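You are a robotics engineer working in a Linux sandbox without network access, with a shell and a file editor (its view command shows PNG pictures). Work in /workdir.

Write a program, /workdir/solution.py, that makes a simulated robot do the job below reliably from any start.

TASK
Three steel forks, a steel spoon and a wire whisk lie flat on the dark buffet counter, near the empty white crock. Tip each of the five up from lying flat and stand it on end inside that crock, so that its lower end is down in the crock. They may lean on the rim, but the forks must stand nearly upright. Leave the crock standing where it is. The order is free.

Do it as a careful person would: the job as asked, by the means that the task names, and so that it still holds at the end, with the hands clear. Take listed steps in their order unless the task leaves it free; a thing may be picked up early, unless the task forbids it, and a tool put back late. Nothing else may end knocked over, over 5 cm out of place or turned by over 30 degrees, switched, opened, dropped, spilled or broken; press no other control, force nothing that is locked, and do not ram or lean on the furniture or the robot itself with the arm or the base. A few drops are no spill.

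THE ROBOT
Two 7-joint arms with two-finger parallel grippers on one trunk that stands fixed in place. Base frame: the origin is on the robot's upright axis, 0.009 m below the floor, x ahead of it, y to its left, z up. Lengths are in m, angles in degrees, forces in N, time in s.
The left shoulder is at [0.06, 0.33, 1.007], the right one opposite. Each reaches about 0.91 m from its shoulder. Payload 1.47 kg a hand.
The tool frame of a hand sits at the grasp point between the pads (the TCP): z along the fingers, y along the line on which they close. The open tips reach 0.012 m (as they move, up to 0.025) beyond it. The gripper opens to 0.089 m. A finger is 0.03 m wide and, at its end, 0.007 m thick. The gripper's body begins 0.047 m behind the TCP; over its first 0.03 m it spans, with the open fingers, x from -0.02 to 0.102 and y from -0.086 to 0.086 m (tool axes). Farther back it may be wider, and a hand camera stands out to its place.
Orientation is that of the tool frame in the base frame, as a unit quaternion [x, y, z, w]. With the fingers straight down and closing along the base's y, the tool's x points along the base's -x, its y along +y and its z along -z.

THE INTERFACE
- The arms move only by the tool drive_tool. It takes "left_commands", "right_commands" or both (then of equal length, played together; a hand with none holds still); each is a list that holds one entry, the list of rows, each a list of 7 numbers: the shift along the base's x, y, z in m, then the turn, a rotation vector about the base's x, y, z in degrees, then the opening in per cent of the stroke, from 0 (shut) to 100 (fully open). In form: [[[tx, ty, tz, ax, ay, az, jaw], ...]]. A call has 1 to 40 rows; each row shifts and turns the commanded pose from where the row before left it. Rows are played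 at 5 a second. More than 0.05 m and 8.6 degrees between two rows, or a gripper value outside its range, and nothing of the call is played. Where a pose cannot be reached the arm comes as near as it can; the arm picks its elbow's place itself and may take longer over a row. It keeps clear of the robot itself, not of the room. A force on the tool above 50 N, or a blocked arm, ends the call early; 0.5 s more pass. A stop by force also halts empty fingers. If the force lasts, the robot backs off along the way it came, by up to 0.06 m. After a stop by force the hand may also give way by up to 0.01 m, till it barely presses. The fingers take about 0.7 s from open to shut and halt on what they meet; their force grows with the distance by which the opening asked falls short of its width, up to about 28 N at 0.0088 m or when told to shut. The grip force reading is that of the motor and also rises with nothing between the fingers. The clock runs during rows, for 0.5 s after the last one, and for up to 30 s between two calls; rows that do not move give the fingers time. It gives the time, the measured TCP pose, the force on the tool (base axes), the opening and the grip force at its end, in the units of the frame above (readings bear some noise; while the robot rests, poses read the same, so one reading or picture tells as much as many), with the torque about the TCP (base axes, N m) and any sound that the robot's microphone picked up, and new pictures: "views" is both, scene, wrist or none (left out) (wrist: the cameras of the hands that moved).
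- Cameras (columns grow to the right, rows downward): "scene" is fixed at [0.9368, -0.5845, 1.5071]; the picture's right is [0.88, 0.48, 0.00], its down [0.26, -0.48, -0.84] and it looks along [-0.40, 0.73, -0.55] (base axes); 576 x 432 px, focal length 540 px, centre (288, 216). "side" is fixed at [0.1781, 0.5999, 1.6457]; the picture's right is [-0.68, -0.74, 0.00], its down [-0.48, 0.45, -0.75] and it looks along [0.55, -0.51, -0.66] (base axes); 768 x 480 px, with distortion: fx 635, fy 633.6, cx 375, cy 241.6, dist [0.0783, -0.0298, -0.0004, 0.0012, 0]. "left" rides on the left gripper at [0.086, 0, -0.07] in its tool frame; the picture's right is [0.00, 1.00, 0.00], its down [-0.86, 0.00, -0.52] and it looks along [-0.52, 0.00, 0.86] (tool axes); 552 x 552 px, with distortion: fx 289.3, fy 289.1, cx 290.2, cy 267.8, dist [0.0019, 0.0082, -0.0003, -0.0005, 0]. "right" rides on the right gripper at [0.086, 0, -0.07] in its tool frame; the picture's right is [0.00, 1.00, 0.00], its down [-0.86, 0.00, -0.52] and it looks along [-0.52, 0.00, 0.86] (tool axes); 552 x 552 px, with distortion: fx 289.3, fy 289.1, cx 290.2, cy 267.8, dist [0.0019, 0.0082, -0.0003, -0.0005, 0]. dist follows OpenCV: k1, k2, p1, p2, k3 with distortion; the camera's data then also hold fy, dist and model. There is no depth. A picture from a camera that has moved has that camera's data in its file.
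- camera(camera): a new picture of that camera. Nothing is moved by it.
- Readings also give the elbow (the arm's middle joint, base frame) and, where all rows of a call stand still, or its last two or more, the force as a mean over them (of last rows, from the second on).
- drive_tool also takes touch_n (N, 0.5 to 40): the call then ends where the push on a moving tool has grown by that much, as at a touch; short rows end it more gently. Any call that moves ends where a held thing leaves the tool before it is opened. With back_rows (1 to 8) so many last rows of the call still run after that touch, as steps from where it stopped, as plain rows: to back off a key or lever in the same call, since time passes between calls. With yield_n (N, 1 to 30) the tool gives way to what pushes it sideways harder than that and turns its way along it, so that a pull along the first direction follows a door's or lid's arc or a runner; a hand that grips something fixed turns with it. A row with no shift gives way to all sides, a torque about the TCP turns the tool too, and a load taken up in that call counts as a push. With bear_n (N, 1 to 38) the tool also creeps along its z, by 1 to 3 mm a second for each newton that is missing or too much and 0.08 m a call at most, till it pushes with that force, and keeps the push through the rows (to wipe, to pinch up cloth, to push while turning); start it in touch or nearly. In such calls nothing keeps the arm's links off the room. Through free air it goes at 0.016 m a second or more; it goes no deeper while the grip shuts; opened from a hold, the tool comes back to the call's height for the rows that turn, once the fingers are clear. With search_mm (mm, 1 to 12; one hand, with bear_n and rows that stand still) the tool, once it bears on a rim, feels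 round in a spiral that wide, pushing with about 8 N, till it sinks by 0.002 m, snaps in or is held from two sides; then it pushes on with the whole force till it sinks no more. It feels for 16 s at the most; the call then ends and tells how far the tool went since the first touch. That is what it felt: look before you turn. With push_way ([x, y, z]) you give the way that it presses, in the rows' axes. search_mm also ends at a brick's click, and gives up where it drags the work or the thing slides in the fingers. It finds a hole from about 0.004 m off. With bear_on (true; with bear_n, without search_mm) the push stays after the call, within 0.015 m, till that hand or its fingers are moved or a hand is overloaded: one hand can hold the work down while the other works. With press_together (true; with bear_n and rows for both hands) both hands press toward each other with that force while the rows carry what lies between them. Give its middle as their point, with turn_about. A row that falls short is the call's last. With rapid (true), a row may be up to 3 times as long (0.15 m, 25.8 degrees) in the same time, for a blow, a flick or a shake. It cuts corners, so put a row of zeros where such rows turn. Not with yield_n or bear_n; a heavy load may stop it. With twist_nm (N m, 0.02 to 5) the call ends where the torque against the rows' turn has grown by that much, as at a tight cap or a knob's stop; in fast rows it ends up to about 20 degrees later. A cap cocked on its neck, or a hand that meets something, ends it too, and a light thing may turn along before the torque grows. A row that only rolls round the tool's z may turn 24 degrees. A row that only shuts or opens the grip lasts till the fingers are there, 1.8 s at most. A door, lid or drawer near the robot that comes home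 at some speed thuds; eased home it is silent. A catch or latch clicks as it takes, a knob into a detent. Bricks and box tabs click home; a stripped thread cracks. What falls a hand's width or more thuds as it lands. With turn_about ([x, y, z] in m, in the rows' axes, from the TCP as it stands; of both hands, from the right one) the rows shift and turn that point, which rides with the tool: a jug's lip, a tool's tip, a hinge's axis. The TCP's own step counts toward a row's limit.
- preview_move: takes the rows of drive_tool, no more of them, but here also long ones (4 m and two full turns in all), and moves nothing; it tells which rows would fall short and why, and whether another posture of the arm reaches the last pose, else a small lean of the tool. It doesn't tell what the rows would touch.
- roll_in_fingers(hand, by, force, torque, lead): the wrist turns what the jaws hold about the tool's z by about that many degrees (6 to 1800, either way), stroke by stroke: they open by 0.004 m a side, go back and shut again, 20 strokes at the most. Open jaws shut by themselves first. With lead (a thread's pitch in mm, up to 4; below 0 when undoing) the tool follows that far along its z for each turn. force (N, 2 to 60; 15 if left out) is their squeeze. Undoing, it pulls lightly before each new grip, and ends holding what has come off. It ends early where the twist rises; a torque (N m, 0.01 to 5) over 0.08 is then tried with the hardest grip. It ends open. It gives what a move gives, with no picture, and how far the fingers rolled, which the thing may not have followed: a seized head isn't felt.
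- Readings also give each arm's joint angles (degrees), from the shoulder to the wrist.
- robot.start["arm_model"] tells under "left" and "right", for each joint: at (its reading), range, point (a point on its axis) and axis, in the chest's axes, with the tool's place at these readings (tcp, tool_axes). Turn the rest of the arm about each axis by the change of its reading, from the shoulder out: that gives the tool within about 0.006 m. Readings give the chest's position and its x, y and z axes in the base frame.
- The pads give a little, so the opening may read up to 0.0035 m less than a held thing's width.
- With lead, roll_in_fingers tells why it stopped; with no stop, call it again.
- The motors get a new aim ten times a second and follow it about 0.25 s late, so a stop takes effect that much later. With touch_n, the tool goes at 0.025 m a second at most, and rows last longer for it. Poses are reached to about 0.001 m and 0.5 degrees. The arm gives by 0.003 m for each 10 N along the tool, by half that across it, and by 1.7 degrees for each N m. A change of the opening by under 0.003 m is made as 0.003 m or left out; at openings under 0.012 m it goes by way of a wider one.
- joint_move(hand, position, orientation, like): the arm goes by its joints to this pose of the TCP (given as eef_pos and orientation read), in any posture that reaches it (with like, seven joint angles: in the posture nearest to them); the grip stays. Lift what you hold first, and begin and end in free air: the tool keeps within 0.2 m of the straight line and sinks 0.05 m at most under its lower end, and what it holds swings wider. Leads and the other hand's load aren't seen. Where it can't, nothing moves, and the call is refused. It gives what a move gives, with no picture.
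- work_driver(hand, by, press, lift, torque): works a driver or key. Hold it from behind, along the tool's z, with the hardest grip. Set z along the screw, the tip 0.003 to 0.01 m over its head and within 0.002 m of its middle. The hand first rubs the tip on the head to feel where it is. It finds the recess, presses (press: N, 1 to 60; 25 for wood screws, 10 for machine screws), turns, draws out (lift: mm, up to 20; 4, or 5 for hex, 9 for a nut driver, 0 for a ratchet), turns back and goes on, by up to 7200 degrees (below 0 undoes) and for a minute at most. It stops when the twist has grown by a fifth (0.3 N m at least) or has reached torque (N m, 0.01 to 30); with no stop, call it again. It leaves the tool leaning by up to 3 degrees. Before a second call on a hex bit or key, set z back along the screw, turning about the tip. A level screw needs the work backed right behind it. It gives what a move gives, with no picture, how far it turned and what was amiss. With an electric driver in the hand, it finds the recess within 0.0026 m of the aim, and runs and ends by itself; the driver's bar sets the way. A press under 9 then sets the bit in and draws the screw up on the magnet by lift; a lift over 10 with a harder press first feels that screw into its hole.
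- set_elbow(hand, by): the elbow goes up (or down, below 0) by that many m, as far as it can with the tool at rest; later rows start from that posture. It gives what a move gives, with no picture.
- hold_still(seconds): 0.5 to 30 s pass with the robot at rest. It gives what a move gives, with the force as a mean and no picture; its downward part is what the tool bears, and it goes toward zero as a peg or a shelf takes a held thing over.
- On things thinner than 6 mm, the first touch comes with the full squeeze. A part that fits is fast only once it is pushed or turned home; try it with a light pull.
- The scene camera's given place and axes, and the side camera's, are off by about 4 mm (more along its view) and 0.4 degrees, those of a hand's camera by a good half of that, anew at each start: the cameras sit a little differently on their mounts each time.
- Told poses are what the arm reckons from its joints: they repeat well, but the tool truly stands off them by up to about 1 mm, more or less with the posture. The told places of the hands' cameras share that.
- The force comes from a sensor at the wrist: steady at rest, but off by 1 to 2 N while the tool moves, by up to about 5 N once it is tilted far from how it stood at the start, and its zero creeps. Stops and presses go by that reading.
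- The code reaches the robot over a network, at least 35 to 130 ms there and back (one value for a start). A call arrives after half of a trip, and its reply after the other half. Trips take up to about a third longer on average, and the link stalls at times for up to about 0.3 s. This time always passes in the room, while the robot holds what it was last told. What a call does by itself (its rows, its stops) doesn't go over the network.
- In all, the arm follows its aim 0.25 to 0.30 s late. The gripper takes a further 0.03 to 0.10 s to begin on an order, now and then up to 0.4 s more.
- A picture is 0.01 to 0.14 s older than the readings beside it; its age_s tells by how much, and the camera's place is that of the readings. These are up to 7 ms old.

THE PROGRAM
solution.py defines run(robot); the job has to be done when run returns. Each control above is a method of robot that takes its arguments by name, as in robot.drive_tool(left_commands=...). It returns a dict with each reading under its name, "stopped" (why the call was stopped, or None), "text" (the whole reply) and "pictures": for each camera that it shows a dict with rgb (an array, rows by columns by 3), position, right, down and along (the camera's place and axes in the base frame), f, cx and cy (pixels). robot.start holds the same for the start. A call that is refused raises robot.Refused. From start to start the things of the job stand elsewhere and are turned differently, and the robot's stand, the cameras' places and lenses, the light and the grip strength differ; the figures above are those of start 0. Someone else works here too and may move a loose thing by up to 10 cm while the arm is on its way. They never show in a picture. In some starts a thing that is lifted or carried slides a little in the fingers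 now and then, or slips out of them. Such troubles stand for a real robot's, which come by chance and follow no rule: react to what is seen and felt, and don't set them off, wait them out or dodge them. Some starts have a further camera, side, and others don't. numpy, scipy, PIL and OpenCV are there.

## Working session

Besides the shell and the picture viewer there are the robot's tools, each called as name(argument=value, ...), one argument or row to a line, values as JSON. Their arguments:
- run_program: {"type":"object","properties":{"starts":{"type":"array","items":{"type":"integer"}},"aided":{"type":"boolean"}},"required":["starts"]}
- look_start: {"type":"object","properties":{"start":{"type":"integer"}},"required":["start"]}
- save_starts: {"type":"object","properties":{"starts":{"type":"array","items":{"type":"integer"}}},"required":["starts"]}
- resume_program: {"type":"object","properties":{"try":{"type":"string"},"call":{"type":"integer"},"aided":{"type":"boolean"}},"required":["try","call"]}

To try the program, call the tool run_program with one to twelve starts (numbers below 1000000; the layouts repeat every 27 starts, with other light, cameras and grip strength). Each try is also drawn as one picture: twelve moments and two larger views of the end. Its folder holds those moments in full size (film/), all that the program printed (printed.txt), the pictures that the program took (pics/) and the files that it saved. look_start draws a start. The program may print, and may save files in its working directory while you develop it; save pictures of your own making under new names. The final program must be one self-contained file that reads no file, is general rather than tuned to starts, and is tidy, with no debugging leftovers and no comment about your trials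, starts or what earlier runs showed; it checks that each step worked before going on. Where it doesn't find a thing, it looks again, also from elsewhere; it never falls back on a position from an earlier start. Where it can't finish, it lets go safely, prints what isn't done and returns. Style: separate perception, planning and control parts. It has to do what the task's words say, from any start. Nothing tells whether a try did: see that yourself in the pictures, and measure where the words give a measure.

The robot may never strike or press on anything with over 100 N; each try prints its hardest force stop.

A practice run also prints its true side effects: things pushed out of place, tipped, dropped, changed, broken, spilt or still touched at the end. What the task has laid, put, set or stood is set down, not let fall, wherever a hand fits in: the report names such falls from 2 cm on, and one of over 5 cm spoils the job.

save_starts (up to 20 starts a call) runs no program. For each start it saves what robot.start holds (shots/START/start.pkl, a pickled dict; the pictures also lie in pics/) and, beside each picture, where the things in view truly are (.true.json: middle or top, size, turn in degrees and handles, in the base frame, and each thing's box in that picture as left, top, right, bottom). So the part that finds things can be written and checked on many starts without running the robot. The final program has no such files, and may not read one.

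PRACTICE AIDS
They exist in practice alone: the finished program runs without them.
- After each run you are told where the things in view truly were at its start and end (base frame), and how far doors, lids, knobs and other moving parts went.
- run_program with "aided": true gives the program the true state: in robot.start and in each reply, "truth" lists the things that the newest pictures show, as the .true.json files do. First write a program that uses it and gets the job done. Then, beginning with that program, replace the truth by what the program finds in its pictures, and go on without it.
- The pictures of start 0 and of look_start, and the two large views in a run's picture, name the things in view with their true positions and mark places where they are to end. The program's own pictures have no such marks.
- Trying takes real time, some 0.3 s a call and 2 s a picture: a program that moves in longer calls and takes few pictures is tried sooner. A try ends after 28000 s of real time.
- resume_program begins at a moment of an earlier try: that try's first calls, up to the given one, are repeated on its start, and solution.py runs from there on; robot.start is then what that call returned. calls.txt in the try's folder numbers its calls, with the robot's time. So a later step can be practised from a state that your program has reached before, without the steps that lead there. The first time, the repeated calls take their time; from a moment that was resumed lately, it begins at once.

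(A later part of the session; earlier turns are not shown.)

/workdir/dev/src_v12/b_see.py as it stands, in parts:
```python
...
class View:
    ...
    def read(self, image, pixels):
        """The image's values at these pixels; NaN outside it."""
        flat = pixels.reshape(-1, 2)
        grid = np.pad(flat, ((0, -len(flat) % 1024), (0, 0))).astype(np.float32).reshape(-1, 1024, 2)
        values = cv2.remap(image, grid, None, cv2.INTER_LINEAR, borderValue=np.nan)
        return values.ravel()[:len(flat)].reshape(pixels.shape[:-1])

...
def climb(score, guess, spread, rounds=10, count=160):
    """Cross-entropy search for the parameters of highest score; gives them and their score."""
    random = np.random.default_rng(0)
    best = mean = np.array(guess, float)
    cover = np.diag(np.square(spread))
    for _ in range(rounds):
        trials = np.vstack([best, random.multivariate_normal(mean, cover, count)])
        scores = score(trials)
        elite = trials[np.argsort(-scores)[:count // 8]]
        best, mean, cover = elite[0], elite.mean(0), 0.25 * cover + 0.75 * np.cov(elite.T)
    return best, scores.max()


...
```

```bash
cd /workdir && sed -n 1130,1595p solution.py
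```

```text
        wanted = self.sweep(way, balls)
        for count in range(len(way), 1, -1):
            leg = np.linspace(way[0], way[count - 1], count)
            if (np.abs(self.sweep(leg, balls) - wanted[:count]) < [0.1, 0.1, 0.02]).all() and self.passable(leg, balls):
                break
        return [leg[-1]] + (self.stops(way[count - 1:], balls) if count < len(way) else [])

# ======================================================================================
# Control
# ======================================================================================

class Trouble(Exception):
    """A step did not work."""


class Arm:
    STROKE = 0.0887

    def __init__(self, robot, side):
        self.robot, self.side, self.reply, self.jaw = robot, side, robot.start, 100.0
        self.kinematics = Kinematics(robot.start, side)
        self.camera_rise = 0.0  # makes heights that are seen agree with those that are felt

    @property
    def tool(self):
        return Pose(np.array(self.reply[f"{self.side}_eef_pos"]),
                    Rot.from_quat(self.reply[f"{self.side}_orientation"]).as_matrix())

    @property
    def posture(self):
        return np.radians(self.reply[f"{self.side}_joint angles"])

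    @property
    def width(self):
        return self.reply[f"{self.side}_grip_width"]

    @property
    def holding(self):
        return self.jaw == 0 and self.width > 0.002

    def play(self, rows, **options):
        """Plays the rows; gives the reason if they were stopped."""
        for first in range(0, len(rows), 40):
            chunk = np.array(rows[first:first + 40], float).tolist()
            self.reply = self.robot.drive_tool(**{f"{self.side}_commands": [chunk]}, **options)
            if self.reply["stopped"]:
                break
        return self.reply["stopped"]

    def drive(self, poses, step=0.015, **options):
        """Goes straight from pose to pose; gives the reason if it does not get there."""
        rows = []
        for start, end in zip([self.tool] + poses, poses):
            shift, twist = end.place - start.place, start.twist_to(end)
            count = int(max(np.linalg.norm(shift) / step, np.linalg.norm(twist) / 5)) + 1
            rows += [[*shift / count, *twist / count, self.jaw]] * count
        return self.play(rows, **options) or self.shortfall(poses[-1].place)

    def shortfall(self, place):
        return "the arm fell short" if np.linalg.norm(self.tool.place - place) > 0.01 else None

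    def set_opening(self, opening, settle=0, **options):
        before, self.jaw = self.jaw, min(100.0, 100 * opening / self.STROKE)
        self.play([[0] * 6 + [jaw] for jaw in [before] * settle + [self.jaw] * 3], **options)

    def glide(self, way):
        """Takes the tool along the way, easing in and out; gives False, unmoved, if the arm would fall short."""
        poses = [self.tool] + self.kinematics.tools(way[1:])
        lengths = np.cumsum([0] + [np.linalg.norm([*(b.place - a.place) / 0.035, *a.twist_to(b) / 8]) + 1e-6
                                   for a, b in zip(poses, poses[1:])])
        speeds = np.convolve(np.ones(int(lengths[-1]) + 1), np.ones(4))
        marks = np.append(0, np.cumsum(speeds)) / speeds.sum() * lengths[-1] * (1 - 1e-9)
        places = interp1d(lengths, [pose.place for pose in poses], axis=0)(marks)
        turns = Slerp(lengths, Rot.from_matrix([pose.turn for pose in poses]))(marks)

        def rows(kept):
            twists = (turns[kept[1:]] * turns[kept[:-1]].inv()).as_rotvec(degrees=True)
            return np.column_stack([np.diff(places[kept], axis=0), twists, np.full(len(twists), self.jaw)]).tolist()

        sketch = rows(np.linspace(0, len(marks) - 1, min(len(marks), 41)).round().astype(int))
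        if f"{self.side} hand would fall short" in self.robot.preview_move(**{f"{self.side}_commands": [sketch]}):
            return False
        stopped = self.play(rows(np.arange(len(marks)))) or self.shortfall(places[-1])
        if stopped:
            raise Trouble(stopped)
        return True

    def swing(self, postures):
        """Goes by the joints from posture to posture; gives False if one of them is refused."""
        for posture, tool in zip(postures, self.kinematics.tools(postures)):
            try:
                self.reply = self.robot.joint_move(hand=self.side, position=tool.place.tolist(),
                                                   orientation=Rot.from_matrix(tool.turn).as_quat().tolist(),
                                                   like=np.degrees(posture).tolist())
            except self.robot.Refused:
                return False
            if self.reply["stopped"]:
                raise Trouble(self.reply["stopped"])
        return True

    def lookout(self, inward):
        """A pose high before the shoulder, clear of the counter, looking that far inward."""
        shoulder = self.kinematics.shoulder
        return Pose(shoulder + [0.39, 0, 0.27], tool_turn(-np.sign(shoulder[1]) * inward, 45))

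    def swing_to(self, pose):
        """Goes to a pose well clear of everything, in an easy posture."""
        postures = self.kinematics.postures(pose.place, pose.turn)
        if not any(self.swing([posture]) for posture in postures):
            raise Trouble(f"the {self.side} arm does not reach its lookout")

    def view(self):
        self.play([[0] * 6 + [self.jaw]], views="wrist")
        view = View(self.reply["pictures"][self.side], self.tool, self.width)
        view.origin[2] += self.camera_rise
        return view


class Job:
    """Stands the utensils in the crock with one arm, while the other one watches from the side."""

    def __init__(self, robot):
        self.robot = robot
        self.arms = [Arm(robot, "left"), Arm(robot, "right")]
        self.arm = self.watcher = self.scene = self.planner = None
        self.sighting = None  # where the watching hand's camera sees the crock
        self.inside = []  # the latest views into the crock
        self.touched = False  # the counter's height has been felt

    def look_around(self):
        """Finds the crock from afar; gives its place and the views of both hands."""
        views = [View(self.robot.start["pictures"]["scene"])]
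        for inward in (20, -15, 50):
            for arm in self.arms:
                arm.swing_to(arm.lookout(inward))
                views.append(arm.view())
            crock = find_crock(views)
            if crock is not None:
                return crock, views[-2:]
        raise Trouble("the crock was not found")

    def take_up_stations(self):
        crock, views = self.look_around()
        self.arm, self.watcher = sorted(self.arms, key=lambda arm: np.linalg.norm(arm.kinematics.shoulder - crock))
        ahead = heading_of(crock)
        side = np.sign(self.watcher.kinematics.shoulder[1])
        post = crock + spin(UP, ahead) @ [-0.33, side * 0.4, 0.42]
        self.watcher.swing_to(Pose(post, tool_turn(ahead - side * 55, 65)))
        idle_hand = carried(hand_balls(Arm.STROKE) + [0, 0, 0, 0.04], self.watcher.tool)
        rough_edge = find_counter(views, crock) or Pose(crock - 0.25 * level(ahead), spin(UP, ahead))
        self.scene = Scene(rough_edge, crock, [], [], idle_hand)
        self.planner = Planner(self.arm.kinematics, self.scene)
        self.sighting, _ = fit_crock([self.watcher.view()], crock, 0.01)

    def travel(self, poses, grasp=None, like=None):
        """Goes through free air to the first of these poses that it finds a way to.

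        Gliding is gentler to a load; going by the joints also brings the elbow back into place.
        """
        arm, planner = self.arm, self.planner
        balls = hand_balls(arm.width) if grasp is None else grasp.balls()
        for gliding, pose in itertools.product((like is not None, like is None), planner.free_poses(poses, balls)):
            goal = planner.posture_for([pose], *((arm.posture,) if like is None else (like, SAME_POSTURE)))
            ways = [] if goal is None else planner.routes(arm.posture, goal, balls)
            if gliding:
                arrived = any(planner.glidable(way) and arm.glide(way) for way in itertools.islice(ways, 4))
            else:
                arrived = any(arm.swing(planner.stops(way, balls)) for way in itertools.islice(ways, 1))
            if arrived:
                return
        raise Trouble("no free way was found for the arm")

    def approach(self, poses, opening, like=None):
        """Takes the empty hand to one of these poses. The fingers narrow before, but widen only there."""
        if opening < self.arm.width - 0.002:
            self.arm.set_opening(opening)
        self.travel(self.planner.free_poses(poses, hand_balls(opening)), like=like)
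        if opening > self.arm.width + 0.002:
            self.arm.set_opening(opening)

    def withdraw(self):
        """Takes the hand up and back from the counter, and the arm into an easy posture."""
        tool, lookout = self.arm.tool, self.arm.lookout(0)
        try:
            self.travel([lookout])
        except Trouble:
            self.arm.drive([tool.moved(0.04 * UP - 0.04 * tool.turn[:, 2]), Pose(lookout.place, tool.turn)], 0.03)
            self.arm.swing_to(lookout)

    def check_crock(self, watched):
        """Follows the crock if the watching hand sees it moved; gives whether it stands where it was."""
        shift = crock_shift(watched, self.sighting)
        for place in [self.sighting, self.scene.crock, *(u.pose.place for u in self.scene.standing),
                      *(view.origin for view in self.inside)]:
            place += shift
        return not shift.any()

    def look_over(self, inland, shift, tilt):
        """Views of the counter from a row of places that far in from its edge, shifted to the left."""
        counter, views = self.scene.counter, []
        for left in (0.26, 0.12, -0.02, -0.16):
            self.approach([Pose(counter([inland + farther, left + shift, 0.22]), tool_turn(heading, tilt))
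                           for farther in (0, 0.04, -0.04, 0.08)
                           for heading in (heading_of(counter.turn[:, 0]), self.planner.outward)], Arm.STROKE)
            views.append(self.arm.view())
        self.check_crock(self.watcher.view())
        return views

    def map_scene(self, views):
        """Finds the crock and the counter's edge closely, and looks into the empty crock."""
        self.scene.crock, _ = fit_crock(views, self.scene.crock, 0.01)
        counter = find_counter(views, self.scene.crock)
        if counter is None:
            raise Trouble("the counter's edge was not found")
        self.scene.counter = counter
        self.look_inside()

    def survey(self, repeats):
        """Finds what lies on the counter; looks farther back and into the crock for what is unaccounted for."""
        shift = (0.0, -0.07, 0.03)[repeats % 3]
        scene, views = self.scene, self.look_over(-0.07, shift, 46)
        if not (self.touched or scene.standing):
            self.map_scene(views)
        scene.lying = find_utensils(views, scene, self.missing())
        if len(scene.lying) < len(self.missing()):
            scene.lying = find_utensils(self.look_over(0.04, shift, 52), scene, self.missing(), thorough=True)
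        if len(scene.lying + scene.standing) > len(WANTED):  # one of them did not stay in the crock
            scene.standing = [utensil for utensil in scene.standing if utensil.score > 0]
        if WHISK in self.missing() and all(utensil.shape is not WHISK for utensil in scene.lying):
            self.look_inside()
            whisk = find_standing_whisk(self.inside, scene.crock)
            if whisk:
                scene.standing = [utensil for utensil in scene.standing if utensil.shape is not WHISK] + [whisk]
            elif repeats < 2:
                raise Trouble("the whisk was not found")

    def missing(self):
        """The kinds of the utensils that have not been seen standing in the crock."""
        done = Counter(utensil.shape for utensil in self.scene.standing if utensil.score > 0) if self.scene else {}
        return list((Counter(WANTED) - Counter(done)).elements())

    def correct_heights(self, rise):
        """Moves all that has been seen up or down to where the counter was felt."""
        self.touched, self.arm.camera_rise = True, rise
        for place in [self.scene.crock, self.scene.counter.place, *(u.pose.place for u in self.scene.lying),
                      *(view.origin for view in self.inside)]:
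            place[2] += rise

    def aim(self, utensil, grasp):
        """Brings the open fingers close over the utensil and corrects the grasp by a last look."""
        hover = grasp.tool.moved(HOVER * UP)
        wide = utensil.shape is WHISK and self.planner.roomy(carried(hand_balls(Arm.STROKE), hover), utensil, 0.002)
        self.approach([hover], Arm.STROKE if wide else grasp.opening, grasp.posture)  # wide fingers hide less
        if utensil.shape is not WHISK and self.arm.drive([grasp.tool.moved(0.03 * UP)], touch_n=5):
            raise Trouble("something is in the way of the fingers")
        seen = fit_utensil(utensil, [self.arm.view()], LYING)
        least = 0.33 if self.planner.variety else 0.5  # what has just been found again may show less clearly
        if seen.score < least or np.linalg.norm(seen.pose.place - utensil.pose.place) > 0.02:
            self.scene.lying.remove(utensil)
            raise Trouble(f"the {utensil.shape.name} is no longer where it was")
        if wide:
            self.arm.set_opening(grasp.opening)
        seen.pose.place[2] = utensil.pose.place[2]
        grasp.tool = seen.pose @ utensil.pose.inverse() @ grasp.tool
        utensil.pose = seen.pose

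    def pinch(self, grasp):
        """Feels for the counter on both sides of the utensil and shuts the fingers along it."""
        over = grasp.tool.moved(0.7 * (self.arm.tool.place - grasp.tool.place) * UP)
        touch = (self.arm.drive([over, grasp.tool.moved(0.009 * UP)], 0.003, touch_n=3)
                 or self.arm.drive([grasp.tool.moved(-0.02 * UP)], 0.001, touch_n=1.5))
        above = self.arm.tool.place[2] - grasp.tool.place[2]
        if not touch or above > (0.005 if self.touched else 0.01):
            raise Trouble("the fingers did not come down on the counter")
        if not self.touched:
            self.correct_heights(above)
        self.arm.set_opening(0, settle=3, bear_n=2)

    def clasp(self, grasp):
        """Lowers the fingers round the whisk or a handle's free end, and shuts them."""
        over = grasp.tool.moved(0.9 * (self.arm.tool.place - grasp.tool.place) * UP)
        if self.arm.drive([over, grasp.tool], touch_n=3):
            if self.arm.tool.place[2] > grasp.tool.place[2] + 0.006:
                raise Trouble("the fingers came down on something")
            self.arm.drive([self.arm.tool.moved(0.003 * UP)])
        self.arm.set_opening(0)

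    def pick(self, utensil, grasp):
        try:
            self.aim(utensil, grasp)
            (self.pinch if grasp.grounded else self.clasp)(grasp)
            grasp.tool = self.arm.tool
            self.arm.drive([grasp.tool.moved(0.004 * UP)], 0.002)
            if not grasp.width / 2 < self.arm.width < grasp.width + 0.02:
                self.arm.set_opening(grasp.opening)
                raise Trouble(f"the fingers missed the {utensil.shape.name}")
        except Trouble:
            self.arm.drive([self.arm.tool.moved(0.04 * UP)])
            raise
        self.scene.lying.remove(utensil)
        if not grasp.by_wires and self.arm.drive([grasp.tool.moved(0.03 * UP)], 0.008):
            raise Trouble(f"the {utensil.shape.name} did not come up with the fingers")

    def lay(self, grasp):
        """Lays the held utensil on the counter, with the tool at the grasp's pose."""
        self.travel([grasp.tool.moved(0.03 * UP)], grasp, grasp.posture)
        self.arm.drive([grasp.tool], 0.004, touch_n=2.5)
        laid = grasp.tool @ grasp.held.pose
        place = np.append(laid.place[:2], self.scene.crock[2])
        self.scene.lying.append(Utensil(grasp.held.shape, Pose(place, spin(UP, heading_of(laid.turn[:, 0]))), 1.0))
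        self.arm.set_opening(grasp.opening)
        self.arm.drive([grasp.tool.moved(HOVER * UP)])

    def shift(self, utensil, grasp, laid):
        """Moves the utensil to another place on the counter."""
        self.pick(utensil, grasp)
        laid.tool.place[2] = grasp.tool.place[2]
        self.lay(laid)

    def slide(self, grasp, laid):
        """Comes down on a utensil with shut fingers and draws it along under a light push."""
        self.approach([grasp.tool.moved(HOVER * UP)], 0, grasp.posture)
        if not self.arm.drive([grasp.tool.moved(0.028 * UP)], touch_n=4):
            self.arm.drive([grasp.tool.moved(-0.01 * UP)], 0.002, touch_n=2.5)
            end = self.arm.tool.moved(laid.tool.place - grasp.tool.place)
            self.arm.drive([end], 0.004, bear_n=3, push_way=[0, 0, -1])
        self.arm.drive([self.arm.tool.moved(HOVER * UP)])

    def inspect(self, grasp, earlier):
        """Checks the hold, helped by an earlier view of it, and the crock's place; gives whether both are unchanged."""
        watched = self.watcher.view()
        steady = self.check_crock(watched)
        if not grasp.grounded:  # a whisk that is held by its handle is out of the hand camera's sight
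            own, tool = self.arm.view(), self.arm.tool
            views = [own, watched if grasp.by_wires else earlier.carried_to(own)]
            slid = find_slid(replace(grasp.held, pose=tool @ grasp.held.pose), views, grasp.station)
            if slid:
                grasp.held, steady = replace(slid, pose=tool.inverse() @ slid.pose), False
        if not self.arm.holding:
            raise Trouble(f"the {grasp.held.shape.name} slipped out of the fingers")
        return steady

    def plan_insertion(self, grasp, within=np.inf):
        plan = self.planner.insertion(grasp, self.arm.posture, within)
        if plan is None:
            raise Trouble("no free place was found in the crock")
        return plan

    def lower(self, plan):
        """Sets the utensil on the crock's floor and leans it over; backs out and gives False if blocked."""
        lowest = plan.way_in[-1]
        if not self.arm.drive(plan.way_in[1:-1], 0.005, touch_n=2):
            self.arm.drive([lowest.moved(-0.012 * UP)], 0.001, touch_n=1.5)
        higher = self.arm.tool.place[2] - lowest.place[2] + 0.0015
        if self.arm.holding and higher < 0.018:
            self.arm.drive([self.arm.tool.moved(0.0015 * UP)])
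            self.arm.drive([pose.moved(higher * UP) for pose in plan.way_over], 0.002, touch_n=1.2)
            self.arm.drive([self.arm.tool.moved(-0.006 * UP)], 0.0007, touch_n=1.0)  # a foot that drops may skid
            return True
        passed = [pose for pose in plan.way_in[1:] if pose.place[2] > self.arm.tool.place[2]]
        self.arm.drive(passed[::-1] + plan.way_in[:1], 0.01)
        return False

    def insert(self, grasp, plan):
        """Lowers the upright utensil into the crock, elsewhere if it is blocked; gives how it should stand."""
        self.planner.blocked, over_counter = [], self.arm.view()
        for attempt in range(6):
            self.travel(plan.way_in[:1], grasp, plan.posture)
            if self.inspect(grasp, over_counter) or attempt >= 2:
                if self.lower(plan):
                    self.arm.set_opening(self.arm.width + grasp.slack)
                    self.arm.drive(plan.way_out, 0.01)
                if not self.arm.holding:
                    return plan.standing
                self.planner.blocked.append(plan.standing)
            plan = self.plan_insertion(grasp, SAME_POSTURE)
        raise Trouble("the way into the crock is blocked")

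    def stand(self, utensil, grasp):
        """Takes the utensil by its end, tips it up and stands it in the crock."""
        self.pick(utensil, grasp)
        plan = self.plan_insertion(grasp)
        self.travel(self.planner.tipping_poses(grasp, heading_of(plan.way_in[0].turn[:, 2])), grasp, plan.posture)
        tipped, posture = self.arm.tool, self.arm.posture
        try:
            self.confirm(self.insert(grasp, plan))
        finally:
            if self.arm.holding:
                self.travel([tipped], grasp, posture)

    def look_inside(self):
        views = []
        for left in (0.07, -0.07):
            self.approach(self.planner.peering_poses(left), Arm.STROKE)
            views.append(self.arm.view())
        self.inside = views

    def confirm(self, expected):
        """Looks from two sides whether the utensil stands in the crock as it was meant to."""
        self.scene.standing.append(expected)
        earlier = self.inside
        self.look_inside()
        if expected.shape is WHISK:
            seen = find_standing_whisk(self.inside, self.scene.crock)
        else:
            seen = find_standing_flatware(expected, self.inside, earlier)
        if seen is None:
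            raise Trouble(f"the {expected.shape.name} is not seen standing where it was set")
        self.scene.standing[-1] = seen

    def advance(self):
        """Does the next step; if it fails with the utensil in hand, lays that back where it was."""
        step = self.planner.next_step(self.arm.posture)
        if step is None:
            raise Trouble("nothing that is left can be taken")
        try:
            if step.action == "stand":
                self.stand(step.utensil, step.grasp)
            elif step.action == "shift":
                self.shift(step.utensil, step.grasp, step.laid)
            else:
                self.slide(step.grasp, step.laid)
        finally:
            if self.arm.holding:
                self.lay(step.grasp)
        return step

    def let_go(self):
        """Sets a held thing down on whatever is under it."""
        if self.arm.holding:
            self.arm.drive([self.arm.tool.moved(-0.3 * UP)], 0.005, touch_n=2)
            self.arm.set_opening(self.arm.width + 0.02)

    def work(self):
        self.take_up_stations()
        failures, unsure = 0, True
        for _ in range(50):
            if not self.missing() or failures > 6:
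                break
            repeats = max(0, failures - 1)
            try:
                self.let_go()
                if repeats:
                    self.withdraw()
                if failures or unsure:
                    self.survey(repeats)
                self.planner.variety = 2 * repeats
                step = self.advance()
                failures, unsure = 0, step.action == "slide" or (step.action == "shift" and step.utensil.score < 0.7)
            except (Trouble, self.robot.Refused) as trouble:
                print(f"Looking again: {trouble}")
                failures += 1
        self.let_go()
        self.withdraw()


def run(robot):
    job = Job(robot)
    try:
        job.work()
    except (Trouble, robot.Refused) as trouble:
        print(f"Stopped: {trouble}")
    for shape in job.missing():
        print(f"Not done: a {shape.name} is not known to stand in the crock")
    if not job.missing():
        print("All five stand in the crock")
```

```bash
cd /workdir && cat dev/b.sh; cat dev/g.sh; python -m pyflakes solution.py 2>&1 | head; python -m pycodestyle --max-line-length=120 solution.py 2>&1 | head
```

```text
#!/bin/bash
cd /workdir; cat src/*.py > solution.py
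if [ "$1" != final ]; then echo "_run=run" >> solution.py; cat dev/z_log.py >> solution.py; fi
python3 -m py_compile solution.py && wc -l solution.py; python3 -m pyflakes solution.py 2>/dev/null
true
#!/bin/bash
# g.sh RUN -> compact summary
for d in /workdir/runs/$1*; do echo "== $(basename $d)"; grep -v '^      [0-9]' $d/printed.txt | grep -v '^$' | grep -v '^# pick' | grep -v '^# inspect True crock \[0. 0. 0\]' | python3 -c "
import sys,re
out=''
for l in sys.stdin:
    l=l.rstrip()
    if l.startswith('# confirm'):
        m=re.match(r'# confirm (\[.*?\]) dz (\S+) (\S+), (\[.*?\]) (.*)',l); d=eval(m[1]); last=m[5].split(' | ')[-1]
        out+=' <%d,%d%s dz%s %s %s>'%(d[0],d[1],(',give%d'%d[5] if d[5] else '')+(',g55' if d[3]<70 else ''),m[2],m[3],re.sub(' +',' ',last))
    elif l.startswith(('# survey','# map_scene')):
        out+='\n'+l[2:5]+' '+re.search(r'edge \S+ \S+',l)[0]+' '+' '.join(a+b for a,b in re.findall(r'([wfs]) \[.*?\] \S+ s(\S+)',l))
    else: out+='\n'+l[:${2:-130}]
print(out.strip())
"; done
python3.13: No module named pyflakes
python3.13: No module named pycodestyle
```

```bash
cd /workdir && for f in src/*.py; do echo "== $f"; head -3 $f | cut -c1-60 | cat -A | cut -c1-70; echo ...; tail -2 $f | cut -c1-60 | cat -A | cut -c1-70; done
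```

```text
== src/a_head.py
"""Stands three forks, a spoon and a whisk on end in the cut$
$
The arm nearer to the crock finds the things with its hand c$
...
        return (gaps < other.shape.half_width(other.shape.st$
$
== src/b_see.py
# ==========================================================$
# Perception$
# ==========================================================$
...
    clearer = score > max(0.33, crock_contrast(view, base[No$
    return place - base if clearer and np.linalg.norm(place $
== src/c_find.py
$
CELL = 0.0025$
$
...
    score = fit_utensil(handle_end, changes, np.array([0.003$
    return replace(expected, score=score) if score > 0.55 el$
== src/e_kin.py
$
# ==========================================================$
# Planning$
...
        return q[np.argsort(self.strain(q))]$
$
== src/f_plan.py
$
def hand_balls(opening):$
    """The gripper as rows of x, y, z and radius in the tool$
...
                break$
        return [leg[-1]] + (self.stops(way[count - 1:], ball$
== src/g_act.py
$
# ==========================================================$
# Control$
...
    if not job.missing():$
        print("All five stand in the crock")$
```

```bash
cd /workdir && echo "" >> src/a_head.py && echo "" >> src/b_see.py && echo "" >> src/c_find.py && echo "" >> src/f_plan.py && sed -i 's/        trials = np.vstack(\[best, random/        samples = np.vstack([best, random/; s/scores = score(trials)/scores = score(samples)/; s/elite = trials\[/elite = samples[/' src/b_see.py && dev/b.sh final && grep -n -i trial solution.py; python - <<'E'
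import ast,sys
src=open('/workdir/solution.py').read()
t=ast.parse(src)
names={n.id for n in ast.walk(t) if isinstance(n,ast.Name) and isinstance(n.ctx,ast.Load)}|{n.attr for n in ast.walk(t) if isinstance(n,ast.Attribute) and isinstance(n.ctx,ast.Load)}
for n in ast.walk(t):
    if isinstance(n,(ast.FunctionDef,ast.ClassDef)) and n.name not in names and not n.name.startswith('__'): print('unused def',n.name)
    if isinstance(n,(ast.Import,ast.ImportFrom)):
        for a in n.names:
            if (a.asname or a.name) not in names: print('unused import',a.name)
for n in t.body:
    if isinstance(n,ast.Assign):
        for x in ast.walk(n.targets[0]):
            if isinstance(x,ast.Name) and x.id not in names: print('unused const',x.id)
print(max(map(len,src.splitlines())))
E
rm -rf dev/src_v13; cp -r src dev/src_v13; cp solution.py dev/final_v13.py
```

```text
1599 solution.py
unused def run
120
```

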